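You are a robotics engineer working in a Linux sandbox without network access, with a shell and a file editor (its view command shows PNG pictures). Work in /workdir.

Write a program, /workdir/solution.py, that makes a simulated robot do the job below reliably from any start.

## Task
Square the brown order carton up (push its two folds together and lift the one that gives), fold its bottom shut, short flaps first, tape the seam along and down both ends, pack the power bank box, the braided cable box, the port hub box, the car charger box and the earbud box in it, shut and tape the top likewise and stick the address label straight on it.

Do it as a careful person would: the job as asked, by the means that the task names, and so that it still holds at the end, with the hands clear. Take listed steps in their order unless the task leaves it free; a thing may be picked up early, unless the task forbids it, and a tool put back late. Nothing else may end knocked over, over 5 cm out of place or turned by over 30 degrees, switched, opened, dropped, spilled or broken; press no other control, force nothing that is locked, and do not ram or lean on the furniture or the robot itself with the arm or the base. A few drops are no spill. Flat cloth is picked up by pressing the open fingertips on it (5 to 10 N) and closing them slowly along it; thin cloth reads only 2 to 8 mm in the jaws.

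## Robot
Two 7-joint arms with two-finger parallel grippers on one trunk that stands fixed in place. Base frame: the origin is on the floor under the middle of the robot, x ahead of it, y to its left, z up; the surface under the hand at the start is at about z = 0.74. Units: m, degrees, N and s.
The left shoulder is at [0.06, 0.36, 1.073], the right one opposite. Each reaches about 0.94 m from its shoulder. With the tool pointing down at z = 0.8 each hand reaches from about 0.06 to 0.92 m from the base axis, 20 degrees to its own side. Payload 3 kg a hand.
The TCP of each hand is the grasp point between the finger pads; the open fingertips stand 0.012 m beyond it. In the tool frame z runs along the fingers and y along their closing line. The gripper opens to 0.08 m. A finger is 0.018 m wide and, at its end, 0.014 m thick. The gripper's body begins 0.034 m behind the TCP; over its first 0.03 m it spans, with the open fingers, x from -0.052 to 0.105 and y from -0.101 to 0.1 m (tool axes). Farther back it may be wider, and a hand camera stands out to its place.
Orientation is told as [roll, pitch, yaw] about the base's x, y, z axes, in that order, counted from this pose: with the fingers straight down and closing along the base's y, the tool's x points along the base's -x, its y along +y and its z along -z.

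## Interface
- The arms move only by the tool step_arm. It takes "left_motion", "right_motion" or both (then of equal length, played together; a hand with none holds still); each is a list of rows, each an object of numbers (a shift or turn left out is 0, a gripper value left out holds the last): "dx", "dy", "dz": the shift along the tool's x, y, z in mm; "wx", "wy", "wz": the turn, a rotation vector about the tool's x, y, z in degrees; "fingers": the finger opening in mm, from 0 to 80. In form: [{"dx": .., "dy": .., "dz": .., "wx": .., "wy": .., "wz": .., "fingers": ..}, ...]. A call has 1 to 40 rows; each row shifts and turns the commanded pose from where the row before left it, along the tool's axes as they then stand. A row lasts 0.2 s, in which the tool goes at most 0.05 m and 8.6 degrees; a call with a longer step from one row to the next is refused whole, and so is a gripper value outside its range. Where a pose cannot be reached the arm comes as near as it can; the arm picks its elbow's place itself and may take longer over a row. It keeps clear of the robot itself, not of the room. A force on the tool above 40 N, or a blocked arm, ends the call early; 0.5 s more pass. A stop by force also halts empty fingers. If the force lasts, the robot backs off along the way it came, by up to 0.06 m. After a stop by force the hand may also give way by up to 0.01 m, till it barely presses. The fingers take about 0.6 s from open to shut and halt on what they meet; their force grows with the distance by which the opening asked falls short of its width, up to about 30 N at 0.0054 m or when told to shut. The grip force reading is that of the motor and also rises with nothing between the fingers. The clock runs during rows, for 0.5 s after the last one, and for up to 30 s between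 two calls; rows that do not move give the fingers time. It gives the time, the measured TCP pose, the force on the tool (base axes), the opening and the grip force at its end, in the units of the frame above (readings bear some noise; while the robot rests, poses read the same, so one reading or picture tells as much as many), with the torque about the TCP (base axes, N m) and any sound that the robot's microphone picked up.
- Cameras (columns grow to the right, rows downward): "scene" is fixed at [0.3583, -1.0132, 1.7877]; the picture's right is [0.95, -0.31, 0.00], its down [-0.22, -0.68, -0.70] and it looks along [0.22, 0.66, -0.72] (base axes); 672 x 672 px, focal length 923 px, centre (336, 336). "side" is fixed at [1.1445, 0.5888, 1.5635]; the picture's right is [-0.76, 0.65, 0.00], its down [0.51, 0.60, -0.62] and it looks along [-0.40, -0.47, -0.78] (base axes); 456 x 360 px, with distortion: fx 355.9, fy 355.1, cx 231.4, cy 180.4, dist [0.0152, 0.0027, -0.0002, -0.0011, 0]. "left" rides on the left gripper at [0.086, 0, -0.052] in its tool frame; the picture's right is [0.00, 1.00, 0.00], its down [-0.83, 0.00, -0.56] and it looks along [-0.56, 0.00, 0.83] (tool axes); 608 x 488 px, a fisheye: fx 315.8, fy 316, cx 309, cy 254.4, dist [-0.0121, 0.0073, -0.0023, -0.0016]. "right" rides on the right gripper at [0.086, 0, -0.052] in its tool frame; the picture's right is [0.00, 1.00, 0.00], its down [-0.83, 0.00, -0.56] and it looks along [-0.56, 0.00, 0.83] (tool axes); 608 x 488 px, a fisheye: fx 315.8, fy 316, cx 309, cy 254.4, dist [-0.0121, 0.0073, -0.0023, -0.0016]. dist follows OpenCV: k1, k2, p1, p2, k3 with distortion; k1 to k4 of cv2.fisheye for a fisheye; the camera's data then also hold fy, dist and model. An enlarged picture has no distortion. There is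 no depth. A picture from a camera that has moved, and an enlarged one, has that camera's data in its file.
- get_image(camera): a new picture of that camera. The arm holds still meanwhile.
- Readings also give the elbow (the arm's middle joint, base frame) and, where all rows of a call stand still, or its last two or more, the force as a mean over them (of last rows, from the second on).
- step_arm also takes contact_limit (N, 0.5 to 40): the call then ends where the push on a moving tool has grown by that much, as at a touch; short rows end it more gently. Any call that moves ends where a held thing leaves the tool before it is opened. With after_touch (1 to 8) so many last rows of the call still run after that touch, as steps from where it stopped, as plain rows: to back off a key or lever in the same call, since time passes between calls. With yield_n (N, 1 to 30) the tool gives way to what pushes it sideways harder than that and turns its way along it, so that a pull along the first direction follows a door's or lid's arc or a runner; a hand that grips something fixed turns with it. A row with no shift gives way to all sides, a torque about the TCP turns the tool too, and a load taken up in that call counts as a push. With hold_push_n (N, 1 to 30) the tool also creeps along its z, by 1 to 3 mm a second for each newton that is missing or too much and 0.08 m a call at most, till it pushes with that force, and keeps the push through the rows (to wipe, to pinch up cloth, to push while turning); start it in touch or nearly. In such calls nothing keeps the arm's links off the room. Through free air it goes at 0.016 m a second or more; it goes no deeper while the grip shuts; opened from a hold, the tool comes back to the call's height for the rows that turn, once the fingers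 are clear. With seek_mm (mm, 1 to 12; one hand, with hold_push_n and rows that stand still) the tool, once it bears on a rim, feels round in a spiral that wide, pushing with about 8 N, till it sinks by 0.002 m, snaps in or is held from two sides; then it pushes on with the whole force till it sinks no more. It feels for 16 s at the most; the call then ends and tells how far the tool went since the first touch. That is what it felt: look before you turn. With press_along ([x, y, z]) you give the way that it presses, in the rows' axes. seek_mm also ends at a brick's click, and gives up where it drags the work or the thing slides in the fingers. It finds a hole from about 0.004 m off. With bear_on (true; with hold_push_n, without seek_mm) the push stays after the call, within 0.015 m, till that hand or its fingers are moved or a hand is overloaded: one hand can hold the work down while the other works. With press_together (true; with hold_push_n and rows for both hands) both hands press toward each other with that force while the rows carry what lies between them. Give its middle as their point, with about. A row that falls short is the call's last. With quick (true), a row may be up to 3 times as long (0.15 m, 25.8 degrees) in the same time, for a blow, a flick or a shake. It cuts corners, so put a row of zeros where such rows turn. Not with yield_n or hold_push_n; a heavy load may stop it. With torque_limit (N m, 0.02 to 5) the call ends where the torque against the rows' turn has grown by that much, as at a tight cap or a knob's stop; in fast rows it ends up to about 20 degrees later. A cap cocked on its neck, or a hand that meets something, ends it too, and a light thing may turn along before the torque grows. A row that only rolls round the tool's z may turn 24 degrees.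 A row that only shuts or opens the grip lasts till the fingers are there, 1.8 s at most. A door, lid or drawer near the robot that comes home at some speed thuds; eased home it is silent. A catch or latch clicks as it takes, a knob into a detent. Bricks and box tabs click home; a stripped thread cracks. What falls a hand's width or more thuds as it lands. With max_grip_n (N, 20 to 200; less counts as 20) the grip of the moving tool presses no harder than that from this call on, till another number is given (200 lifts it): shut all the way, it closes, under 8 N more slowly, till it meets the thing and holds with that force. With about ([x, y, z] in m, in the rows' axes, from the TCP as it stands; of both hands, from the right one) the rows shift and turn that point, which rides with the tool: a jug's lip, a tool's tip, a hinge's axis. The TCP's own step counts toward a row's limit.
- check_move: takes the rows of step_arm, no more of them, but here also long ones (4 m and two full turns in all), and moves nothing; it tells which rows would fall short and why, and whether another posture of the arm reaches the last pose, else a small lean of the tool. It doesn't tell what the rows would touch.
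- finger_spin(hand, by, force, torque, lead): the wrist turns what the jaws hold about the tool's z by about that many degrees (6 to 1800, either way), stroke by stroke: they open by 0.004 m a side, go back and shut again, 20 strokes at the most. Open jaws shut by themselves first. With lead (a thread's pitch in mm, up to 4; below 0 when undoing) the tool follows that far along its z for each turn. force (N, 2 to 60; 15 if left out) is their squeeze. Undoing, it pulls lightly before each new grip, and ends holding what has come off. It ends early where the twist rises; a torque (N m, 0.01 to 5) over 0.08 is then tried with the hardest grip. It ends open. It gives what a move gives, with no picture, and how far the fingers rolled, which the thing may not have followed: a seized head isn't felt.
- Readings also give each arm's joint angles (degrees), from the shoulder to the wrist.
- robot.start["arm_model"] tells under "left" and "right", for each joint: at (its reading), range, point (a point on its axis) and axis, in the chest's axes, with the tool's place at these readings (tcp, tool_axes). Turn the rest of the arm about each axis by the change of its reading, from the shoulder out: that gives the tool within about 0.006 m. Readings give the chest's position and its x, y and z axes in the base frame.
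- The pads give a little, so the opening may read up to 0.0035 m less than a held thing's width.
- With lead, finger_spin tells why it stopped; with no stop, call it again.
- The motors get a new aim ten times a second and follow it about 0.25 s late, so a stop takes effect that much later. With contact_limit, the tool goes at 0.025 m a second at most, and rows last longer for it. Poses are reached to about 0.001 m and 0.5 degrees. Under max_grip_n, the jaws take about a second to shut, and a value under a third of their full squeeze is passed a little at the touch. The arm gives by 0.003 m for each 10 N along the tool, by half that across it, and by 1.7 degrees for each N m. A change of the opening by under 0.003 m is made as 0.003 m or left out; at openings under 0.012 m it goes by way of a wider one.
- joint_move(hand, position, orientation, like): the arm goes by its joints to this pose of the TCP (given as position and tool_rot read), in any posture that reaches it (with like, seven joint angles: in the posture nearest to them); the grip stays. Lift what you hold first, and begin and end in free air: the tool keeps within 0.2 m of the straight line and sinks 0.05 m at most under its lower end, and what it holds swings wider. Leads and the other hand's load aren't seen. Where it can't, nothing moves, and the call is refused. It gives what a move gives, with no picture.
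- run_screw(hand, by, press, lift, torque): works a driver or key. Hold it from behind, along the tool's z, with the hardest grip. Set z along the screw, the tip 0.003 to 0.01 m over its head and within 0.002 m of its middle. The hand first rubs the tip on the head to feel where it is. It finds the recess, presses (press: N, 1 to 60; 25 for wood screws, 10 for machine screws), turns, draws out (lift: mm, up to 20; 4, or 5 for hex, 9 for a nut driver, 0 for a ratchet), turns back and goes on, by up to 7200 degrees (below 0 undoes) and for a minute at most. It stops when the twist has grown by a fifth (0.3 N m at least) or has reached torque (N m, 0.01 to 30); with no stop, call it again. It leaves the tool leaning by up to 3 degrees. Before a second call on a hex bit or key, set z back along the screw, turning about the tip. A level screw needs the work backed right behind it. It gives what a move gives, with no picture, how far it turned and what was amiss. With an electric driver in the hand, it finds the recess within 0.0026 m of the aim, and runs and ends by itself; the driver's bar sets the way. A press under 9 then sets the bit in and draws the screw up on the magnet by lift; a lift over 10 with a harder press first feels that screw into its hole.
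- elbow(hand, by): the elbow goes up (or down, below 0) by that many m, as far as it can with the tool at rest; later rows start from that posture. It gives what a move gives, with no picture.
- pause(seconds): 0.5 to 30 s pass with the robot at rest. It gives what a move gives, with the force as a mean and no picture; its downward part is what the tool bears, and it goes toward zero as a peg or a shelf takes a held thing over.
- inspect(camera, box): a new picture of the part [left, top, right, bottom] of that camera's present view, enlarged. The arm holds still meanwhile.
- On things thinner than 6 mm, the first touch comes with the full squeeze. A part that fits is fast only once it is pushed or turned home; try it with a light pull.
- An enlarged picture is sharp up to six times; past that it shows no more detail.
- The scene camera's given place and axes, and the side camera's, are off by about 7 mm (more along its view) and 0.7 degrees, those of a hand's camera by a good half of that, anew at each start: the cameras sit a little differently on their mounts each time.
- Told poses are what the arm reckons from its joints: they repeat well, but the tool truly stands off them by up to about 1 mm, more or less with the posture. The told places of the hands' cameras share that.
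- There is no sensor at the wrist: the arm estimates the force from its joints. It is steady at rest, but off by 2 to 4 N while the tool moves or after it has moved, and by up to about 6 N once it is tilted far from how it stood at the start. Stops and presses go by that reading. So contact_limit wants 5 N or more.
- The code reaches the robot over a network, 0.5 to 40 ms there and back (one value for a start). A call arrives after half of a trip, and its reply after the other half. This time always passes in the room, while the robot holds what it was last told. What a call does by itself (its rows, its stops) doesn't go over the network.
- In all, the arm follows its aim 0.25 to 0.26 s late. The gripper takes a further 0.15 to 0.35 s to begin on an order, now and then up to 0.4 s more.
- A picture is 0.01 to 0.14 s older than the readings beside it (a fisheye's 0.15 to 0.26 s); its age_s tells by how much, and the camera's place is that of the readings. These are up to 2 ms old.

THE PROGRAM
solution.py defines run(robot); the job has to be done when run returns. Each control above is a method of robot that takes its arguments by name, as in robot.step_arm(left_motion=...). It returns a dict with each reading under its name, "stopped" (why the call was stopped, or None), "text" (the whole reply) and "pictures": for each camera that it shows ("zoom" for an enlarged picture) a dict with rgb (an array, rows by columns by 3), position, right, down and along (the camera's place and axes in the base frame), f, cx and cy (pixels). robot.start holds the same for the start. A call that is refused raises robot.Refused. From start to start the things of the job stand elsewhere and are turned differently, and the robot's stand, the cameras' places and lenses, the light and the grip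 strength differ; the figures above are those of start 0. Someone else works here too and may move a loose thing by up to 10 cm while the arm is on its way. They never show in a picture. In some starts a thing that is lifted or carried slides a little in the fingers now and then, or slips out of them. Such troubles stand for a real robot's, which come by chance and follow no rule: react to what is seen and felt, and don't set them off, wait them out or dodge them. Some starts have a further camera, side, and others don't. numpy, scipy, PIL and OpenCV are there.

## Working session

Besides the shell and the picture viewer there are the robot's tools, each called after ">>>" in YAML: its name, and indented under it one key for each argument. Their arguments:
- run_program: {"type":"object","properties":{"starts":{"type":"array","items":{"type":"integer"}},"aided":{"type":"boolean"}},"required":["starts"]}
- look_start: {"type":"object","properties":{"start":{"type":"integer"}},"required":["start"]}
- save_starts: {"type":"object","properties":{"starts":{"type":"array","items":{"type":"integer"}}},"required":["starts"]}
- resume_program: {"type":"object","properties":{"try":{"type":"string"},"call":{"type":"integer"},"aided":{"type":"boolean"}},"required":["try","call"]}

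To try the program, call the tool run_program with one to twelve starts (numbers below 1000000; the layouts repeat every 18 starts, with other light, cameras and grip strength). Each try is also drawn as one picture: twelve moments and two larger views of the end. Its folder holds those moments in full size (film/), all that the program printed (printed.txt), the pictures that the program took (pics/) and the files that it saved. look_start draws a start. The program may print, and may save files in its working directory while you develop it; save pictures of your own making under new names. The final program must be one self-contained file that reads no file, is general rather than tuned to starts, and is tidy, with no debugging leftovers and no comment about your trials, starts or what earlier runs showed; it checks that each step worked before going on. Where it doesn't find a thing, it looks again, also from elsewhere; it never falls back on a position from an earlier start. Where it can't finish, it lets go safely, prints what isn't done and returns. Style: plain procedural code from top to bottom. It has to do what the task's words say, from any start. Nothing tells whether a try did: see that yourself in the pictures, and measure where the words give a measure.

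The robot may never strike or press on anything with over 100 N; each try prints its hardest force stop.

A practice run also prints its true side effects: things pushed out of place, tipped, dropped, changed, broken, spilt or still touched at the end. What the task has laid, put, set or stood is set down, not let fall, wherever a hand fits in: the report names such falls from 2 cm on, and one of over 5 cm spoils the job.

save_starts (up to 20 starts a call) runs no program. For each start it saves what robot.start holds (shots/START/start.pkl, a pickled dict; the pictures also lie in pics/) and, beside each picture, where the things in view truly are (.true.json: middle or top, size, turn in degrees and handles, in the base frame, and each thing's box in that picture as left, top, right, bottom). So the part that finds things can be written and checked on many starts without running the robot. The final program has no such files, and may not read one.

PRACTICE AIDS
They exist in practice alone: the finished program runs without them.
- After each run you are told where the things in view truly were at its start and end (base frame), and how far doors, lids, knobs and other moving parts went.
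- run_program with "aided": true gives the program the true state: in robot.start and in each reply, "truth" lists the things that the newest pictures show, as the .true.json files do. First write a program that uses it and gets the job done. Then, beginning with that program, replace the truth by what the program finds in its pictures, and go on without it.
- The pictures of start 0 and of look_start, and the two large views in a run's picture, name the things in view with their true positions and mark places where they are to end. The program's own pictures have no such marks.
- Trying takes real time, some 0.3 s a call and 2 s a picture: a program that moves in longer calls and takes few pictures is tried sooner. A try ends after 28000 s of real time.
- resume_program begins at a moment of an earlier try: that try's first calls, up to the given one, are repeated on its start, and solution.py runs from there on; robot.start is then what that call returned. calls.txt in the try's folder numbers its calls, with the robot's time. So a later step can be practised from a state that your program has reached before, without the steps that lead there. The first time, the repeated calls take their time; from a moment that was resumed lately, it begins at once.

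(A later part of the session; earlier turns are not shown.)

```bash
cd /workdir; cat src/b_vision.py
```

```text
# ---------------------------------------------------------------- seeing

# Hues as the logarithms of red and of blue over green, counted from the table's grey.
HUES = {"brown": (0.22, -0.29), "yellow": (0.22, -0.86), "green": (-0.15, -0.82), "red": (0.75, -0.13),
        "blue": (-0.36, 0.17), "orange": (0.42, -0.65)}


def look(*hands):
    """Pictures from the hands' cameras, with the cameras' places and colours corrected."""
    call("pause", seconds=0.5)
    return [prepare(hand, call("get_image", camera=hand)["pictures"][hand]) for hand in hands]


def prepare(hand, picture):
    light = np.log(cv2.GaussianBlur(picture["rgb"].astype(np.float32), (0, 0), 0.8) + 6) - state["grey"][hand]
    axes = np.column_stack([picture["right"], picture["down"], picture["along"]])
    return remounted(dict(picture, hand=hand, light=np.float32(light), axes=axes), state["mount"][hand])


def remounted(view, mount):
    """The view of a camera that sits off by this shift and turn, in its own axes."""
    return dict(view, position=view["position"] + view["axes"] @ mount[:3],
                axes=view["axes"] @ Rotation.from_rotvec(mount[3:]).as_matrix())


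def project(view, points):
    """Where points of the base frame lie in a fisheye picture."""
    seen = (points - view["position"]) @ view["axes"]
    aside = np.linalg.norm(seen[..., :2], axis=-1) + 1e-9
    angle = np.minimum(np.arctan2(aside, seen[..., 2]), 1.3)
    bent = angle * np.polyval([*view["dist"][::-1], 1], angle ** 2)
    return seen[..., :2] * (bent / aside)[..., None] * [view["f"], view["fy"]] + [view["cx"] - 0.5, view["cy"] - 0.5]


def in_view(view, pixels):
    """Which pixels show the room rather than the lens's rim or the hand's own body."""
    height, width = view["rgb"].shape[:2]
    x, y = pixels[..., 0], pixels[..., 1]
    inside = (x > 3) & (x < width - 4) & (y > 3) & (y < height - 70)
    return inside & (np.hypot(x - view["cx"], y - view["cy"]) < 0.52 * width)


def sample(image, pixels):
    pixels = pixels.astype(np.float32)
    return cv2.remap(image, pixels[..., 0], pixels[..., 1], cv2.INTER_LINEAR, borderMode=cv2.BORDER_REPLICATE)


def likeness(view, colour):
    """For each pixel, how much it has this colour: about 1 on such a thing and 0 on the table."""
    light = view["light"]
    hue = light[..., ::2] - light[..., 1:2]
    if colour == "white":
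        return np.clip(light.min(-1), -0.4, 1) / 0.5
    if colour == "pale":  # white in the shade of the carton
        return np.clip(1 - np.linalg.norm(hue, axis=-1) / 0.36, 0, 1)
    axis = np.float32(HUES[colour]) / np.dot(HUES[colour], HUES[colour])
    return np.clip(np.minimum(hue @ axis, 1) - np.abs(hue @ (axis[::-1] * np.float32([1, -1]))), 0, 1)


def outline(faces, count):
    """So many points along each edge of each face."""
    parts = (np.arange(count)[:, None] + 0.5) / count
    return [(face[:, None] + parts * (np.roll(face, -1, 0) - face)[:, None]) for face in faces]


def silhouette(view, faces):
    """A picture that is 1 where a model lies and 0 elsewhere."""
    mask = np.zeros(view["rgb"].shape[:2], np.float32)
    for face, rim in zip(faces, outline(faces, 8)):
        ring = project(view, np.concatenate([face[:, None], rim], 1)).reshape(-1, 2)
        cv2.fillPoly(mask, [np.int32(ring * 16)], 1.0, shift=4)
    return mask


def coverage(views, colour, faces):
    """How many more pixels of this colour than of others a model covers."""
    return sum(np.sum(silhouette(view, faces) * (2 * likeness(view, colour) - 1)) for view in views)


def find_edges(view, score, faces, count, reach):
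    """Search across a model's silhouette for the picture's edges.

    Gives the silhouette's points (as indices), their outward normals, the edges' pixels and which edges were found.
    """
    rims = [project(view, rim) for rim in outline(faces, count)]
    pixels = np.concatenate(rims).reshape(-1, 2)
    normals = np.gradient(np.concatenate(rims), axis=1).reshape(-1, 2)[:, ::-1] * [1, -1]
    normals /= np.linalg.norm(normals, axis=1, keepdims=True) + 1e-9
    sides = sample(silhouette(view, faces), pixels[:, None] + np.array([[-2.5], [2.5]]) * normals[:, None])
    normals *= np.sign(sides[:, :1] - sides[:, 1:])
    chosen = np.flatnonzero((np.abs(sides[:, 0] - sides[:, 1]) > 0.9) & in_view(view, pixels))
    pixels, normals = pixels[chosen], normals[chosen]
    if not len(chosen):
        return chosen, normals, pixels, np.zeros(0, bool)
    offsets = np.arange(-reach - 2, reach + 2.1, 0.5)
    profile = sample(score, pixels[:, None] + offsets[:, None] * normals[:, None])
    drop, offsets = profile[:, :-8] - profile[:, 8:], offsets[4:-4]
    best = np.argmax(drop * (1 - 0.4 * np.abs(offsets) / reach), 1)
    weight = np.maximum(drop, 0) ** 2 * (np.abs(offsets - offsets[best][:, None]) < 2.6) + 1e-9
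    edges = pixels + normals * (weight @ offsets / weight.sum(1))[:, None]
    return chosen, normals, edges, drop[np.arange(len(best)), best] > 0.25


def fit(scene, guess, spread, count=12, reaches=(24, 16, 10, 6, 4, 4), slack=1.8):
    """Adjust a scene's values until its silhouettes lie on the edges of coloured things.

    scene gives a list of (view, colour, faces) for values, and spread tells how far each may be off its guess.
    Gives the values and the share of the silhouettes that fits within slack pixels.
    """
    guess, spread = np.array(guess, float), np.array(spread, float)
    scores, values = [likeness(view, colour) for view, colour, _ in scene(guess)], guess
    for reach in reaches:
        marks = [find_edges(view, score, faces, count, reach) for (view, _, faces), score in zip(scene(values), scores)]

        def misfit(change):
            gaps = [change]
            for (view, _, faces), (chosen, normals, edges, found) in zip(scene(guess + change * spread), marks):
                points = np.concatenate(outline(faces, count)).reshape(-1, 3)[chosen]
                gaps.append(((project(view, points) - edges) * normals).sum(1)[found])
            return np.concatenate(gaps)

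        result = least_squares(misfit, (values - guess) / spread, loss="cauchy", f_scale=reach / 5, max_nfev=8)
        values = guess + result.x * spread
    fitting = np.sum(np.abs(result.fun[len(values):]) < slack)
    return values, fitting / max(sum(len(mark[0]) for mark in marks), 2 * count)


def fit_thing(views, colour, model, guess, spread=(0.02, 0.02, 10), **options):
    return fit(lambda values: [(view, colour, model(values)) for view in views], guess, spread, **options)


def table_grid(z, cell):
    x, y = np.meshgrid(np.arange(0.44, 1.08, cell), np.arange(-0.68, 0.68, cell))
    return np.stack([x, y, np.full_like(x, z)], -1)


def spot(views, colour, model, headings, cell=0.004):
    """The flat poses at which a model, seen from above, best matches the table's map of a colour."""
    grid = table_grid(max(face[:, 2].max() for face in model(BASE)), cell)
    pixels = [project(view, grid) for view in views]
    seen = [in_view(view, p) for view, p in zip(views, pixels)]
    chart = sum(sample(likeness(view, colour), p) * s for view, p, s in zip(views, pixels, seen))
    chart = np.float32(chart / np.maximum(sum(seen), 1))
    half = int(max(np.hypot(*face[:, :2].T).max() for face in model(BASE)) / cell) + 5
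    matches = []
    for heading in headings:
        shape = np.zeros((2 * half + 1,) * 2, np.float32)
        for face in model((0, 0, heading)):
            cv2.fillPoly(shape, [np.int32((face[:, :2] / cell + half) * 16)], 1.0, shift=4)
        ring = cv2.dilate(shape, np.ones((7, 7))) - shape
        matches.append(cv2.filter2D(chart, -1, shape / shape.sum() - ring / ring.sum()))
    best, poses = np.max(matches, 0), []
    for _ in range(4):
        row, column = np.unravel_index(best.argmax(), best.shape)
        if best[row, column] > 0.25:
            poses.append(np.array([*grid[row, column, :2], headings[np.argmax([m[row, column] for m in matches])]]))
        best[np.linalg.norm(grid - grid[row, column], axis=-1) < 0.05] = 0
    return poses


def in_sight(views, faces):
    """The share of a model's corners that the pictures take in."""
    return np.mean([in_view(view, project(view, np.concatenate(faces))) for view in views])


def locate(views, colour, model, headings=range(-90, 90, 6)):
    """The flat pose of the thing that best fits a model, or None."""
    fits = [fit_thing(views, colour, model, pose, count=8, reaches=(14, 8, 5, 3))
            for pose in spot(views, colour, model, headings)]
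    state["fits"] = fits
    fits = [(pose, share) for pose, share in fits if share > (0.86 if colour == "white" else 0.62)]
    if colour == "white" and model is not label_faces:  # the label on its feeder looks much like the white box
        fits = [(pose, share) for pose, share in fits if np.linalg.norm(pose[:2] - state["label"][:2]) > 0.06]
    return max(fits, key=lambda result: result[1] * (1 + in_sight(views, model(result[0]))), default=[None])[0]


def search(hand, name, colour, model, *headings):
    """Look for a thing from one place after another over this hand's side, until it is seen whole."""
    side, glimpsed = side_of(hand), None
    for x, y, z in ((0.72, 0.36, 1.08), (0.66, 0.56, 1.06), (0.78, 0.24, 1.1), (0.6, 0.24, 1.12)):
        move_one(hand, (np.array([x, y * side, z]), down(BASE, (0, side), (-15, 0)), 80))
        views = look(hand)
        pose = locate(views, colour, model, *headings)
        if pose is not None and in_sight(views, model(pose)) > 0.9:
            return pose
        glimpsed = glimpsed if pose is None else pose
    if glimpsed is None:
        raise Failed("the %s was not found" % name)
    return glimpsed


def close_in(hand, pose, hover, name, *thing):
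    """Hover over a thing and look again, until it lies where the hand expects it; give its flat pose."""
    for _ in range(4):
        move_one(hand, hover(pose))
        seen = locate(look(hand), *thing)
        if seen is not None and np.linalg.norm(seen[:2] - pose[:2]) < 0.015:
            return seen
        pose = search(hand, name, *thing) if seen is None else seen
    raise Failed("the %s did not stay in its place" % name)


def prism(pose, corners, low, high):
    """The faces of an upright prism over corners (u, w) of a pose."""
    foot = np.array([at(pose, u, w, low) for u, w in corners])
    top = foot + (high - low) * UP
    return [top] + [np.array([foot[k - 1], foot[k], top[k], top[k - 1]]) for k in range(len(corners)) if high > low]


def oblong(length, width, shift=0.0):
    return np.array([[1, 1], [-1, 1], [-1, -1], [1, -1]]) * [length / 2, width / 2] + [shift, 0]


def measure_grey(view):
    """The light that the bare table sends: the commonest hue on it that is not the carton's brown."""
    pixels = project(view, table_grid(TABLE, 0.01)[8:-8, 12:-8])
    light = sample(view["light"], pixels)[in_view(view, pixels)]
    warmth = light[:, 0] - light[:, 2]
    grey = np.percentile(warmth, 20)
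    for _ in range(3):
        table = np.abs(warmth - grey) < 0.12
        grey = np.median(warmth[table])
    return np.median(light[table], 0)


def measure_mounts(views, flat):
    """Find how the cameras sit on the hands, from how they see the flat carton from several sides."""
    def scene(values):
        carton, mounts = lying_faces(values[:4]), {"left": values[4:10], "right": values[10:]}
        return [(remounted(view, mounts[view["hand"]]), "brown", carton) for view in views]

    spread = [0.02, 0.02, 10, 0.5] + [0.004, 0.004, 0.008, 0.008, 0.008, 0.008] * 2
    values, share = fit(scene, [*flat, 2.0] + [0] * 12, spread, count=12)
    state["fits"] = values
    return {"left": values[4:10], "right": values[10:]}, share


def lying_faces(values):
    """The tube that lies on a long wall at a flat pose, opened to an angle: the two sides of each wall."""
    long, short = np.array([LENGTH / 2, 0]), WIDTH * np.array([cos(values[3]), sin(values[3])])
    ring, faces = np.array([-long, long, long + short, short - long]) + [0, TABLE + BOARD], []
    for first, second, half in zip(ring, np.roll(ring, -1, 0), (0.1415, 0.139) * 2):
        along = unit(second - first)
        for out in (0, BOARD):
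            ends = np.array([first + 0.0013 * along, second - 0.0013 * along]) + out * np.array([along[1], -along[0]])
            faces.append(np.array([at(values, ends[k, 0], side * half, ends[k, 1])
                                   for k, side in ((0, 1), (1, 1), (1, -1), (0, -1))]))
    return faces


def flat_faces(flat):
    return lying_faces([*flat, 2.0])


def standing_faces(values, rim):
    """The carton at a flat pose, with the angle of its corners and those of its far, left, near and right flaps."""
    half, side = LENGTH / 2 + 0.002, (WIDTH / 2 + 0.002) * np.array([cos(values[3]), sin(values[3])])
    corners = [(half, 0) - side, (half, 0) + side, (-half, 0) + side, (-half, 0) - side]
    faces = prism(values, corners, TABLE, rim)
    for k, angle in enumerate(values[4:]):
        first, second = faces[0][k], faces[0][(k + 1) % 4]
        along = unit(second - first)
        flap = FLAP * (cos(angle) * UP + sin(angle) * np.cross(UP, along))
        first, second = first + 0.004 * along, second - 0.004 * along
        faces.append(np.array([first, second, second + flap, first + flap]))
    return faces


def gun_faces(gun):
    """The gun's red parts: its handle and the hub of its roll."""
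    hub = [(0.0784 + 0.0375 * cos(angle), 0.0257 + 0.0375 * sin(angle)) for angle in range(0, 360, 30)]
    handle = prism(gun, oblong(0.1285, 0.021, -0.044), TABLE + 0.014, TABLE + 0.044)
    return handle + prism(gun, hub, TABLE + 0.0547, TABLE + 0.0547)


def label_faces(label, level=FEEDER_TOP):
    return prism(label, oblong(0.114, 0.076), level, level)


def see_carton(rim, *flap_angles, hands=HANDS):
    """Look at the standing carton and note its flat pose and its flaps' angles; give the angle of its corners.

    Each of flap_angles is a guess at how the far, left, near and right flaps may stand.
    """
    def best(views, shifts):
        guesses = [[*shifted(state["carton"], *shift), 90, *flaps] for shift in shifts for flaps in flap_angles]
        spread = [0.02, 0.02, 8, 3, 10, 10, 10, 10]
        fits = [fit_thing(views, "brown", lambda values: standing_faces(values, rim), guess, spread) for guess in guesses]
        state["fits"] = fits
        return max(fits, key=lambda result: coverage(views, "brown", standing_faces(result[0], rim)))

    go_home(*hands)
    views = look(*hands)
    values, share = best(views, [(0, 0)])
    if share < 0.6:
        move(**{hand: (state["aim"][hand][0] + [0.05, 0.04 * side_of(hand), 0.02], None) for hand in hands})
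        views += look(*hands)
        values, share = best(views, [(u, w) for u in (-0.07, 0, 0.07) for w in (-0.07, 0, 0.07)])
    if share < 0.45:
        raise Failed("the carton does not stand as it should")
    state.update(carton=values[:3], flaps=values[4:])
    return values[3]
```

```bash
cd /workdir; cat src/c_carton.py
```

```text
# ---------------------------------------------------------------- opening the carton

def find_lying(spread):
    """Look for the tube that lies on a long wall, opened to about this angle; give its flat pose and angle."""
    go_home()
    views = []
    for shift in ([0, 0, 0], [0.06, -0.06, -0.04], [-0.04, 0.06, 0.02]):
        move(*[(home(hand)[0] + np.multiply(shift, [1, side_of(hand), 1]), None) for hand in HANDS])
        views += look(*HANDS)
        fits = [fit_thing(views, "brown", lying_faces, [*pose, angle], (0.02, 0.02, 10, 6))
                for pose in spot(views, "brown", flat_faces, range(-135, -44, 5))[:2] for angle in spread]
        state["fits"] = fits
        values, share = max(fits, key=lambda result: result[1], default=(None, 0))
        if share > 0.5:
            return values[:3], values[3]
    raise Failed("the carton was not found")


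def tune_cameras():
    """Measure the cameras' colours on the table, and their places on the hands by the flat carton."""
    state.update(grey=dict.fromkeys(HANDS, np.zeros(3)), mount=dict.fromkeys(HANDS, np.zeros(6)))
    go_home()
    state["grey"] = {view["hand"]: measure_grey(view) for view in look(*HANDS)}
    for _ in range(3):
        flat, _ = find_lying([2])
        middle, views = np.clip(at(flat, WIDTH / 2, 0, 1.04), [0.6, -0.02, 0], [0.67, 0.02, 2]), []
        for x, y, camera in ((0, 0.16, (-1, 0)), (-0.11, 0.17, (0, 1)), (0.09, 0.16, (0, 1)), (0, 0.16, (1, 0.2))):
            move(*[(middle + [x, y * side, 0], down(BASE, (camera[0], camera[1] * side))) for side in (1, -1)])
            views += look(*HANDS)
        mounts, share = measure_mounts(views, flat)
        if share > 0.8:
            state["mount"] = mounts
            return
    raise Failed("the cameras' pictures of the carton do not agree")


def drag(hand, touch, goal, newtons):
    """Press the fingertips on a thing at the target touch and slide it along the table to the target goal."""
    move_one(hand, above(touch, 0.07))
    settle(hand)
    if move_one(hand, above(touch, 0.008), step=0.005, touch=8):
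        raise Failed("the fingers landed on something")
    press(hand, -UP, newtons, 0.025)
    move_one(hand, above(goal, state["aim"][hand][0][2] - touch[0][2]), step=0.008, angle=3)
    move_one(hand, raised(hand, 0.07), step=0.02)


def clear_of_gun(flat, gun):
    """Slide the flat carton away from the gun's roller if the hand has no room between them."""
    gap = local(flat, at(gun, 0.185, -0.037, 0))[0] - ROLLER_RADIUS - LENGTH / 2 - WIDTH
    if gap > 0.036:
        return flat
    touch, goal = [(at(flat, u, 0, TABLE + 0.013 + TIP), down(flat, (1, 0)), 80) for u in (0.2, 0.156 + gap)]
    drag("right", touch, goal, 9)
    return find_lying([2])[0]


def fold_targets(flat, spread, press, shift=0.0, roll=0.0, lean=0.0):
    """Both hands' targets on the two folds of the lying tube, opened to the angle spread."""
    pivot = np.array([LENGTH / 2 + shift, TABLE + BOARD])
    low = pivot + LENGTH * np.array([-cos(roll), sin(roll)])
    high = pivot + WIDTH * np.array([cos(spread - roll), sin(spread - roll)])
    push = (press - 0.004 * sin(spread / 2)) * unit(high - low) * [1, roll > 0]
    low, high = low + push, high - push
    axes = down(flat, (-1, 0), (-lean, 0))
    left = at(flat, low[0], 0, low[1]) + axes @ [0.009, 0, -0.0098]
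    right = at(flat, high[0] + 0.009, 0, high[1] + 0.0035)
    return (left, axes), (right, down(flat, (1, 0)))


def beside_folds(flat, out, z):
    """Both hands' targets with the fingertips at this height, this far outside the two folds."""
    return ((at(flat, -LENGTH / 2 - out, 0, TABLE + z + TIP), down(flat, (-1, 0)), 60),
            (at(flat, LENGTH / 2 + WIDTH + out, 0, TABLE + z + TIP), down(flat, (1, 0)), 60))


def open_tube(flat):
    """Push the two folds together, lift the right one and work the creases well past square."""
    move(*beside_folds(flat, -0.03, 0.14))
    seen, share = fit_thing(look(*HANDS), "brown", flat_faces, flat, reaches=(24, 16, 10, 8, 8), slack=6)
    state["dev"]("hover", share, seen - flat)
    if share < 0.56 or np.linalg.norm(seen[:2] - flat[:2]) > 0.012:
        raise Failed("the carton has moved")
    flat = (flat + seen) / 2
    move(*beside_folds(flat, -0.012, 0.05))
    settle()
    move_both([beside_folds(flat, -0.012, 0.02), beside_folds(flat, 0.017, 0.02)], step=0.008)
    if move(*beside_folds(flat, 0.014, 0.005), step=0.005, touch=12):
        raise Failed("there is no room beside the folds")
    move(*beside_folds(flat, 0.013, 0.0015), step=0.005)
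    lifting = [(2, 0.017), (6, 0.017), (12, 0.012), (20, 0.007), (30, 0.005), (40, 0.004), (41, 0.004, 0, 0.3),
               (42, 0.004, 0.08, 0.3)]
    move_both([fold_targets(flat, *point) for point in lifting], step=0.006)
    working = [(55, 0.004, 0.1, 3, 20), (70, 0.004, 0.1, 8, 30), (90, 0.004, 0.1, 16, 40),
               (110, 0.004, 0.1, 25, 50), (120, 0.004, 0.1, 30, 52), (130, 0.004, 0.1, 34, 54),
               (120, 0.002, 0.1, 30, 52), (110, 0.002, 0.1, 25, 50), (90, 0.002, 0.1, 14, 40),
               (70, 0.002, 0.1, 5, 28), (60, 0.002, 0.1, 2, 20), (48, -0.005, 0.1, 1, 15)]
    move_both([fold_targets(flat, *point) for point in working], step=0.012, angle=3)
    left, right = state["aim"]["left"][0], state["aim"]["right"][0]
    move([(left + way(flat, -0.01, 0, 0.06), None), (at(flat, -0.08, 0, 1.0), down(flat, (-1, 0)))],
         [(right + way(flat, 0.02, 0, 0.03), None), (at(flat, 0.36, 0, 1.05), None)])


def grip(hand, width, what):
    """Shut the fingers and make sure that they hold something of this width."""
    fingers(**{hand: 0})
    if not max(width - 0.005, 0.001) < opening(hand) < width + 0.003:
        raise Failed("the fingers missed " + what)


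def stand_tube(lying, spread):
    """Pinch the upper bottom flap of the lying tube and stand the tube on its top flaps."""
    level = down(lying, (-1, 0), (0, -90))
    pinch = at(lying, WIDTH * cos(spread) - 0.06, -0.119, TABLE + 0.0056 + WIDTH * sin(spread))
    before = pinch + way(lying, 0, -0.07)
    move(left=[(at(lying, -0.18, -0.14, 1.03), down(lying, (-1, 0)), 50),
               (before + way(lying, -0.06, 0, 0.1), down(lying, (-1, 0), (0, -45))), (before, level)])
    move(left=(pinch, level), step=0.02)
    grip("left", BOARD, "the flap")
    place = np.array([0.675, 0.0, -50.0])
    ahead = np.array([0, 0, -90.0])
    move(left=[raised("left", 0.03), (np.array([0.61, 0.0, 0.99]), down(ahead, (-1, 0), (0, -90))),
               (np.array([0.68, 0.05, 1.09]), down(ahead, (-1, 0), (0, -45))),
               (np.array([0.72, 0.08, 1.08]), down(ahead, (-1, 0))),
               (at(place, -0.06, 0.092, 1.04), down(place, (-1, 0))),
               (at(place, -0.06, 0.092, 1.003), None)], step=0.02, angle=5)
    return place


def square_tube(place, spread):
    """With a long flap in each hand, shear the standing tube until it rests square."""
    def targets(pose, angle, z):
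        offset = -WIDTH * cos(angle)
        back = max(0.0, offset) / 2
        return ((at(pose, -0.06 - back, 0.092, z), down(pose, (-1, 0))),
                (at(pose, 0.09 + offset - back, 0.092 - 0.184 * sin(angle), z), down(pose, (1, 0), (20, 0))))

    right = targets(place, spread, 1.004)[1]
    move(right=above(right, 0.07, 60))
    move(right=right, step=0.02)
    grip("right", BOARD, "the flap")
    move_both([targets(place, angle, 1.01) for angle in np.linspace(spread, 133, 6)], step=0.015)
    call("pause", seconds=30)
    path = [targets(place, angle, 1.01) for angle in (120, 105, 90)]
    path += [targets(place + (WORK - place) * part, 90, 1.01) for part in (0.25, 0.5, 0.75, 1)]
    move_both(path + [targets(WORK, 90, 1.002)], step=0.015)
    fingers(left=30, right=30)
    move(raised("left", 0.06), raised("right", 0.06))
    state["carton"] = WORK


def square_up():
    tune_cameras()
    go_home("left")
    gun = search("right", *GUN)
    for _ in range(4):
        pose, spread = find_lying([2, 45])
        if spread > 30:
            break
        try:
            open_tube(clear_of_gun(pose, gun))
        except Failed:
            back_off("right", "left")
    else:
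        raise Failed("the carton did not open")
    square_tube(stand_tube(pose, spread), 71)
    if abs(see_carton(RIM_ON_FLAPS, UPRIGHT) - 90) > 8:
        raise Failed("the carton did not stay square")


# ---------------------------------------------------------------- folding the flaps

# How the far, left, near and right flaps rest after each step, counted from upright toward shut.
UPRIGHT, SPLAYED, OPEN = (0, 0, 0, 0), (0, -38, 0, -38), (-15, -38, -40, -38)
CREASED, FOLDED, SHUT = (60, -38, 60, -38), (90, 52, 90, 52), (90, 90, 90, 90)


def flap_point(carton, rim, side, angle, reach, along):
    """A point of a flap and the flap's outward normal.

    side is the flap's outward direction (u, w), angle counts from upright toward shut,
    reach is the distance from the crease and along the shift along the crease.
    """
    out = way(carton, *side)
    crease = at(carton, side[0] * LENGTH / 2 + abs(side[1]) * along, side[1] * WIDTH / 2 + abs(side[0]) * along, rim)
    return crease + reach * (UP * cos(angle) - out * sin(angle)), out * cos(angle) + UP * sin(angle)


def on_flap(carton, rim, side, angle, reach, axes, along=0.0):
    """The target that puts the shut fingertips on the outside of a flap."""
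    point, normal = flap_point(carton, rim, side, angle, reach, along)
    clear = 0.004 + 0.009 * abs(normal @ axes[:, 0]) + 0.014 * abs(normal @ axes[:, 1])
    return point + clear * normal - TIP * axes[:, 2], axes


def astride_flap(carton, rim, side, angle, reach, axes, jaws, along=0.0):
    """The target that has a flap between the open jaws, with the inner fingertip on its inside."""
    point, _ = flap_point(carton, rim, side, angle, reach, along)
    outward = axes[:, 1] * np.sign(axes[:, 1] @ way(carton, *side))
    return point - TIP * axes[:, 2] + outward * jaws / 2000, axes, jaws


def splay(targets):
    """Bend two facing flaps outward at once, so that the carton stays where it is."""
    start = targets(12, 0.065, 8, 70)
    move(above(start[0], 0.05), above(start[1], 0.05))
    move(*start, step=0.02)
    bend = [(0, 0.065, 8, 60), (-15, 0.065, 5), (-30, 0.065, 0), (-45, 0.065, -5), (-60, 0.065, -10), (-75, 0.065, -10)]
    move_both([targets(*point) for point in bend], step=0.01)
    call("pause", seconds=3)
    move_both([targets(*point) for point in ((-50, 0.065, -5), (-25, 0.075, 0), (-15, 0.115, 0))], step=0.02)


def splay_long_flaps(carton, rim):
    def targets(angle, reach, lean, jaws=50):
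        return [astride_flap(carton, rim + 0.003, (0, side), angle, reach,
                             down(carton, (-side, 0), (0, side * lean)), jaws) for side in (1, -1)]

    splay(targets)


def splay_near_flap(carton, rim):
    """Bend the near short flap out of the forearms' way; the far one is only sprung against it."""
    def targets(angle, reach, lean, jaws=50):
        return (astride_flap(carton, rim - 0.002, (-1, 0), angle, reach, down(carton, (0, 1), (-lean, 0)), jaws),
                astride_flap(carton, rim - 0.002, (1, 0), max(angle, -33), reach, down(carton, (0, -1), (-15, -15)),
                             jaws, -0.02))

    splay(targets)


def crease_short_flaps(carton, rim):
    """Fold both short flaps in at once and well past level, so that they rest half shut."""
    def targets(angle, reach, part):
        left = down(carton, (0, -1), (-21 * part, 15 * part))
        right = down(carton, (0, -1), (16 * part - 10, -6))
        return (on_flap(carton, rim - 0.005, (-1, 0), angle, reach, left, 0.015),
                on_flap(carton, rim - 0.005, (1, 0), angle, reach, right, 0.015))

    outward = -10 if rim == RIM_ON_FLAPS else -28
    start = targets(outward, 0.074, 0)
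    move(above(start[0], 0.04, 0), above(start[1], 0.04, 0))
    folding = [(outward, 0.074, 0), (0, 0.074, 0), (15, 0.072, 0.3), (30, 0.065, 0.6), (45, 0.058, 0.9), (60, 0.05, 1),
               (75, 0.044, 1), (90, 0.043, 1), (111, 0.043, 1)]
    move_both([targets(*point) for point in folding], step=0.008)
    call("pause", seconds=10)
    move_both([targets(*point) for point in ((80, 0.046, 1), (50, 0.055, 1), (25, 0.09, 0.6))], step=0.02)
    move(left=(at(carton, -0.04, 0.02, rim + 0.11), down(carton, (0, -1))),
         right=(at(carton, 0.1, -0.24, rim + 0.12), down(carton, (0, -1))))


def fold_long_flaps(carton, rim):
    """Hold the short flaps down with the left hand and fold the long ones over them."""
    def front(angle, reach=0.07, lean=58):
        return on_flap(carton, rim, (0, -1), angle, reach, down(carton, (0, -1), (0, -max(lean, -angle))), 0.01)

    def back(angle, reach=0.07, lean=55):
        return on_flap(carton, rim, (0, 1), angle, reach, down(carton, (0, -1), (0, max(lean, -angle))), -0.045)

    def get_behind(hand, target):
        aside = target[0] + way(carton, 0, 0.03 * side_of(hand))
        move_one(hand, [(aside + 0.08 * UP, target[1], 0), (aside, None)], step=0.03)
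        move_one(hand, target, step=0.008)

    back_start, front_start = np.clip(state["flaps"][1::2] - 17, -80, -55)
    get_behind("right", front(front_start))
    folding = [front(angle) for angle in (-50, -35, -20, -5, 10, 25, 40, 55, 66)]
    if state["flaps"][1::2].max() < 0:
        holding = turn(way(carton, 1, 0), -35) @ turn(way(carton, 0, 1), -16) @ down(carton, (0, -1))
        move(left=(at(carton, 0.028, 0.015, rim + 0.08), holding, 80))
        move(left=(at(carton, 0.028, 0.015, rim - 0.002), None), step=0.01)
        move(right=folding, step=0.008)
        move(left=(state["aim"]["left"][0] + way(carton, 0, 0.02, 0.09), None), step=0.02)
    else:
        move(right=folding, step=0.008)
    move(right=[front(angle) for angle in (80, 90, 96)], step=0.005)
    get_behind("left", back(back_start))
    move(left=[back(angle) for angle in (-50, -35, -15, 5, 25, 45, 65, 80, 93)], step=0.008)
    call("pause", seconds=10)
    move([back(60), back(35, 0.09, 45), (at(carton, -0.06, 0.06, rim + 0.12), down(carton, (-1, -1), (-10, 15)))],
         [front(60), front(35, 0.09, 45), (at(carton, 0.05, -0.22, rim + 0.13), down(carton, (0, -1)))], step=0.02)


def bend_flaps(step, rim, before, after):
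    """Do a step until the flaps are seen to rest as they should after it."""
    for _ in range(3):
        try:
            step(state["carton"], rim)
        except Failed:
            back_off()
        changed = np.not_equal(before, after)
        partly = [np.where(np.arange(4) == k, before, after) for k in np.flatnonzero(changed)]
        see_carton(rim, after, before, *partly)
        if np.abs(state["flaps"] - after)[changed].max() < 22:
            return
    raise Failed("the flaps did not stay as they were bent")


def hold_shut(carton, rim):
    """Press both long flaps down with the two fingers of the left hand."""
    holding = at(carton, -0.09, 0, rim + 0.013), down(carton, (-1, 0), (-20, 0)), 80
    move(left=above(holding, 0.09))
    move(left=above(holding, 0.012), step=0.01)
    press("left", -UP, 9, 0.025)
```

```bash
cd /workdir; cat src/d_tape.py
```

```text
# ---------------------------------------------------------------- taping

# The gun's axes point toward its nose, across it in its plane, and through it from the roll's open side.
GUN_ROLLER = np.array([0.179, 0.037, 0.0085])  # from the grip on the handle
GUN_TILT = 15.0  # the hand leans this far toward the nose
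ROLLER_RADIUS = 0.0125
GUN = "tape gun", "red", gun_faces, range(-30, 211, 6)
LABEL = "address label", "white", label_faces, range(-66, 67, 6)
WALL = LENGTH / 2 + 0.004 + ROLLER_RADIUS  # the roller's place when it touches an end


def gun_axes(heading, pitch=0.0, bank=0.0):
    """The axes of a gun that has been turned from lying on its side: nose down by pitch, rolled by bank."""
    return turn(UP, heading) @ turn([0, 1, 0], pitch) @ turn([1, 0, 0], bank) @ np.diag([1.0, -1.0, -1.0])


def gun_target(roller, axes):
    """The hand's target that gives the gun these axes and puts its roller at this point."""
    return roller - axes @ state["roller"], axes @ turn([0, 1, 0], -state["tilt"]) @ np.diag([-1.0, -1.0, 1.0])


def gun_lying(gun, pitch=0.0):
    """The target for the gun that lies at a flat pose, or is tipped up from there onto its nose."""
    axes = gun_axes(gun[2], pitch)
    return gun_target(at(gun, 0.203, 0, TABLE) + axes @ [-0.018, 0.037, -0.0265], axes)


def gun_at(carton, u, z, pitch, twist=0.0):
    """The target that puts the roller at (u, z) over the seam; at pitch 40 the handle is upright.

    With twist the hand turns on by that angle, so that the jaws spring the roller against a wall.
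    """
    position, axes = gun_target(at(carton, u, 0, z), gun_axes(carton[2], 50 + pitch, 90))
    return position, turn(way(carton, 0, 1), twist) @ axes


def gun_route():
    """The way from the gun's rest to the carton's far end. The gun is never level, where it would sag in the jaws."""
    places = [((0.62, -0.44, 1.02), 80, 32, 0), ((0.55, -0.42, 1.08), 40, 25, 25), ((0.58, -0.36, 1.12), -5, 10, 45),
              ((0.68, -0.28, 1.14), -30, 40, 75)]
    return [(np.array(place), gun_target(BASE, gun_axes(*angles))[1]) for place, *angles in places]


def find_gun(expected):
    state.update(roller=GUN_ROLLER.copy(), tilt=GUN_TILT)
    return close_in("right", expected, lambda pose: above(gun_lying(pose), 0.14, 80), *GUN)


def crowded(pose, first, last):
    """Tell whether a hand's body that lies low across a pose, from u = first to last, would touch the label feeder."""
    body = [at(pose, u, w, 0) for u in np.linspace(first, last, 4) for w in np.linspace(-0.1, 0.1, 11)]
    u, w, _ = np.transpose([local(state["label"], point) for point in body])
    return np.any((np.abs(u) < 0.065) & (np.abs(w) < 0.046) | (np.abs(u - 0.026) < 0.068) & (np.abs(w) < 0.067))


def slide_gun(gun, goal):
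    """Take the handle with the fingertips alone and slide the gun along the table; give its new flat pose."""
    def pinch(pose):
        return at(pose, -0.05, 0, TABLE + 0.047), down(pose, (-1, 0))

    with suppress(Failed):
        move(right=above(pinch(gun), 0.04, 45))
        settle("right")
        if not move(right=pinch(gun), step=0.005, touch=8):
            grip("right", 0.022, "the gun's handle")
            move(right=pinch(goal), step=0.008, angle=3)
    fingers(right=45)
    move(right=raised("right", 0.1))
    return find_gun(goal)


def see_handle():
    """How the gun's handle lies in the right hand: its shift along the fingers and its sag."""
    position, axes = tool("right")
    nominal = gun_axes(0) @ turn([0, 1, 0], -GUN_TILT) @ np.diag([-1.0, -1.0, 1.0])
    top = (gun_faces(BASE)[0] - [0.006, 0, TABLE + 0.035]) @ nominal

    def handle(values):
        slid = turn([0, 1, 0], values[1]) @ turn([0, 0, 1], values[3])
        return [position + (top @ slid.T + [0, values[2], values[0]]) @ axes.T]

    views = look("right")
    fits = [fit_thing(views, "red", handle, (0, sag, 0, 0), (0.005, 8, 0.003, 3), count=40) for sag in (0, 12)]
    state["fits"] = fits
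    return max(fits, key=lambda result: result[1])[0][:2]


def take_gun(gun):
    """Grip the gun's handle close to the roll, tip the gun up onto its nose and lift it."""
    move(right=above(gun_lying(gun), 0.04, 42))
    settle("right")
    if move(right=gun_lying(gun), step=0.005, touch=8):
        raise Failed("the hand met something over the gun's handle")
    grip("right", 0.022, "the gun's handle")
    state["handle"] = see_handle()
    move(right=[gun_lying(gun, pitch) for pitch in (10, 20, 32)], step=0.012)
    move(right=raised("right", 0.1), step=0.015)


def check_gun():
    """Allow for how the gun has slid in the jaws since it was gripped."""
    shift, sag = see_handle() - state["handle"]
    state["dev"]("slid", shift, sag)
    if abs(sag) > 10 or abs(shift) > 0.012:
        raise Failed("the gun has slid too far in the jaws")
    state.update(tilt=GUN_TILT - sag, roller=GUN_ROLLER + [0, 0, shift])


def put_gun_down(gun):
    """Carry the gun back, set its nose on the table, lay it down and let go; give its flat pose."""
    route = gun_route()
    nearest = np.argmax([np.trace(axes.T @ tool("right")[1]) for _, axes in route])
    try:
        if not 0.012 < opening("right") < 0.036:
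            raise Failed("the gun is not in the hand")
        move(right=route[nearest::-1] + [above(gun_lying(gun, 32), 0.1)], step=0.025, angle=6)
        move(right=[above(gun_lying(gun, pitch), 0.002) for pitch in (32, 20, 10, 3)], step=0.012)
        settle("right")
        move(right=gun_lying(gun), step=0.005, touch=8)
        fingers(right=42)
        move(right=raised("right", 0.14))
    except Failed:
        back_off("right")
        gun = search("right", *GUN)
    return find_gun(gun)


def fetch_gun(gun):
    """Bring the gun to the carton; give the flat pose from which it was lifted."""
    for _ in range(6):
        roomy = gun.copy()
        while crowded(roomy, 0, 0.04):
            roomy -= [0.004, 0.006, 0]
        if crowded(gun, 0, 0.04):
            gun = slide_gun(gun, roomy - [0.003, 0.004, 0])
            continue
        try:
            take_gun(gun)
            move(right=gun_route(), step=0.025, angle=6)
            check_gun()
            return gun
        except Failed:
            gun = put_gun_down(gun)
    raise Failed("the tape gun could not be picked up")


def return_gun(gun, rest):
    """Lay the gun down where it was lifted, and make sure that it ends where it was found."""
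    gun = put_gun_down(gun)
    for _ in range(3):
        if np.linalg.norm(gun[:2] - rest[:2]) < 0.015 and abs(gun[2] - rest[2]) < 8:
            return
        gun = slide_gun(gun, rest)
    print("The tape gun is not back in its place.")


def roll(carton, *points, step=0.006):
    """Lead the roller through points (u, z, pitch[, twist]), turning the gun about the roller."""
    path = []
    for point in points:
        start, end = state["rolled"], np.array([*point, 0.0][:4])
        count = int(np.abs(end - start)[2:].max() // 6) + 1
        path += [gun_at(carton, *(start + (end - start) * (k + 1) / count)) for k in range(count)]
        state["rolled"] = end
    move(right=path, step=step, angle=3)


def running():
    """Tell whether the tape has run without a break since the last time of listening."""
    sounds = heard()
    return "rip" in sounds and "snap" not in sounds


def tape_far_end(carton, top):
    """Start the tape half way down the far end and roll it up to the edge."""
    least = np.clip(10 + 2 * (26 - state["reading"]["right_gripper_force"]), 9, 19)
    for twist in least + np.array([0, 2, 4, 7]):
        roll(carton, (WALL + 0.015, top - 0.062, 70), step=0.02)
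        settle("right")
        heard()
        roll(carton, (WALL, top - 0.062, 70), (WALL, top - 0.06, 70, twist))
        roll(carton, (WALL, top - 0.042, 70, twist + 2), step=0.003)
        if heard().endswith("rip"):
            roll(carton, (WALL, top, 70, twist + 8), step=0.003)
        roll(carton, (WALL, state["rolled"][1], 70))
        if running():
            return
        roll(carton, (WALL + 0.015, state["rolled"][1], 70))
    raise Failed("the tape did not take on the carton's end")


def tape_top(carton, top):
    """Feel for the top with the roller and lay the tape along the seam."""
    edge, level = LENGTH / 2 - 0.004, top + ROLLER_RADIUS
    roll(carton, (WALL + 0.004, level + 0.016, 58), (edge, level + 0.018, 45))
    state["roller"][0] += 0.018 - press("right", -UP, 7, 0.035)
    roll(carton, (0.07, level - 0.005, 45), step=0.008)
    anchor = at(carton, -0.03, 0.082, top + 0.012), down(carton, (0, 1), (0, 35)), 80
    move(left=[raised("left", 0.03), (at(carton, -0.09, 0.1, top + 0.07), down(carton, (-1, 1), (-15, 20))),
               above(anchor, 0.02), above(anchor, 0.007)], step=0.02)
    press("left", -UP, 17, 0.025)
    roll(carton, (-0.04, level - 0.005, 42), (-0.11, level - 0.005, 27), (-LENGTH / 2, level - 0.005, 22), step=0.008)
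    if not running():
        raise Failed("the tape did not run along the seam")


def tape_near_end(carton, top):
    """Roll the tape down the near end and tip the gun until its blade cuts."""
    roll(carton, (-WALL - 0.004, top + 0.009, 10), (-WALL - 0.005, top - 0.004, -10), (-WALL - 0.004, top - 0.015, -42))
    wall, low = -WALL - 0.004 + press("right", way(carton, 1, 0), 6, 0.025), top - 0.055
    roll(carton, (wall + 0.006, top - 0.018, -42), (wall + 0.007, top - 0.038, -42), step=0.003)
    if not running():
        raise Failed("the tape did not run down the carton's end")
    roll(carton, (wall + 0.008, low, -42), step=0.003)
    roll(carton, (wall - 0.003, low, -42), (wall - 0.003, low, -12), step=0.012)
    wall += press("right", way(carton, 1, 0), 3, 0.03) - 0.003
    for count, pitch in enumerate(np.arange(-8, 15, 2.5)):
        roll(carton, (wall + 0.006 + 0.001 * count, low, pitch))
        if state["sounds"].endswith("snap"):
            break
    else:
        raise Failed("the tape was not cut")
    roll(carton, (wall - 0.02, low, pitch - 8), step=0.02)


def leave_carton(carton, top):
    """Take the roller off the carton, then the left hand, and bring the gun over the far end."""
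    u, z, pitch, _ = state["rolled"]
    roll(carton, (1.06 * u, z + 0.005, pitch), (1.12 * u, top + 0.06, max(pitch, -5)), step=0.02)
    move(left=[raised("left", 0.05), (np.array([0.55, 0.36, 1.1]), down(BASE, (-1, 0)))])
    roll(carton, (max(u, -0.05), 1.0, 25 if u < 0 else 45), (0.08, 1.0, 45), step=0.03)


def tape_seam(carton, rim):
    """Roll tape up the far end, along the seam and down the near end, cut it and put the gun back."""
    state["label"] = search("right", *LABEL)
    top, rest = rim + 0.004, find_gun(search("right", *GUN))
    gun = fetch_gun(rest)
    try:
        state["rolled"] = np.array([WALL + 0.03, top + 0.02, 55, 0])
        move(right=gun_at(carton, *state["rolled"]), step=0.03, angle=6)
        tape_far_end(carton, top)
        tape_top(carton, top)
        tape_near_end(carton, top)
    finally:
        with suppress(Failed):
            leave_carton(carton, top)
        return_gun(gun, rest)


def is_taped(carton, top):
    """Tell whether tape is seen all along the seam, on both of its sides."""
    seam = np.array([[at(carton, u, w, top) for u in np.linspace(-0.12, 0.12, 25)] for w in (-0.008, 0.008)])
    covered = [sample(likeness(view, "orange"), project(view, seam)) > 0.7 for view in look(*HANDS)]
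    state["dev"]("taped", *np.mean(covered, (1, 2)))
    return np.any(covered, 0).mean() > 0.85


def shut_and_tape(rim, before):
    """Fold the short flaps in, the long ones over them, and tape the seam."""
    bend_flaps(crease_short_flaps, rim, before, CREASED)
    bend_flaps(fold_long_flaps, rim, CREASED, FOLDED)
    for _ in range(3):
        try:
            hold_shut(state["carton"], rim)
            tape_seam(state["carton"], rim)
            see_carton(rim, SHUT)
            if is_taped(state["carton"], rim + 0.004):
                return
        except Failed:
            back_off()
            see_carton(rim, SHUT, FOLDED)
    raise Failed("the seam is not taped")


def shut_bottom():
    bend_flaps(splay_long_flaps, RIM_ON_FLAPS, UPRIGHT, SPLAYED)
    shut_and_tape(RIM_ON_FLAPS, SPLAYED)
```

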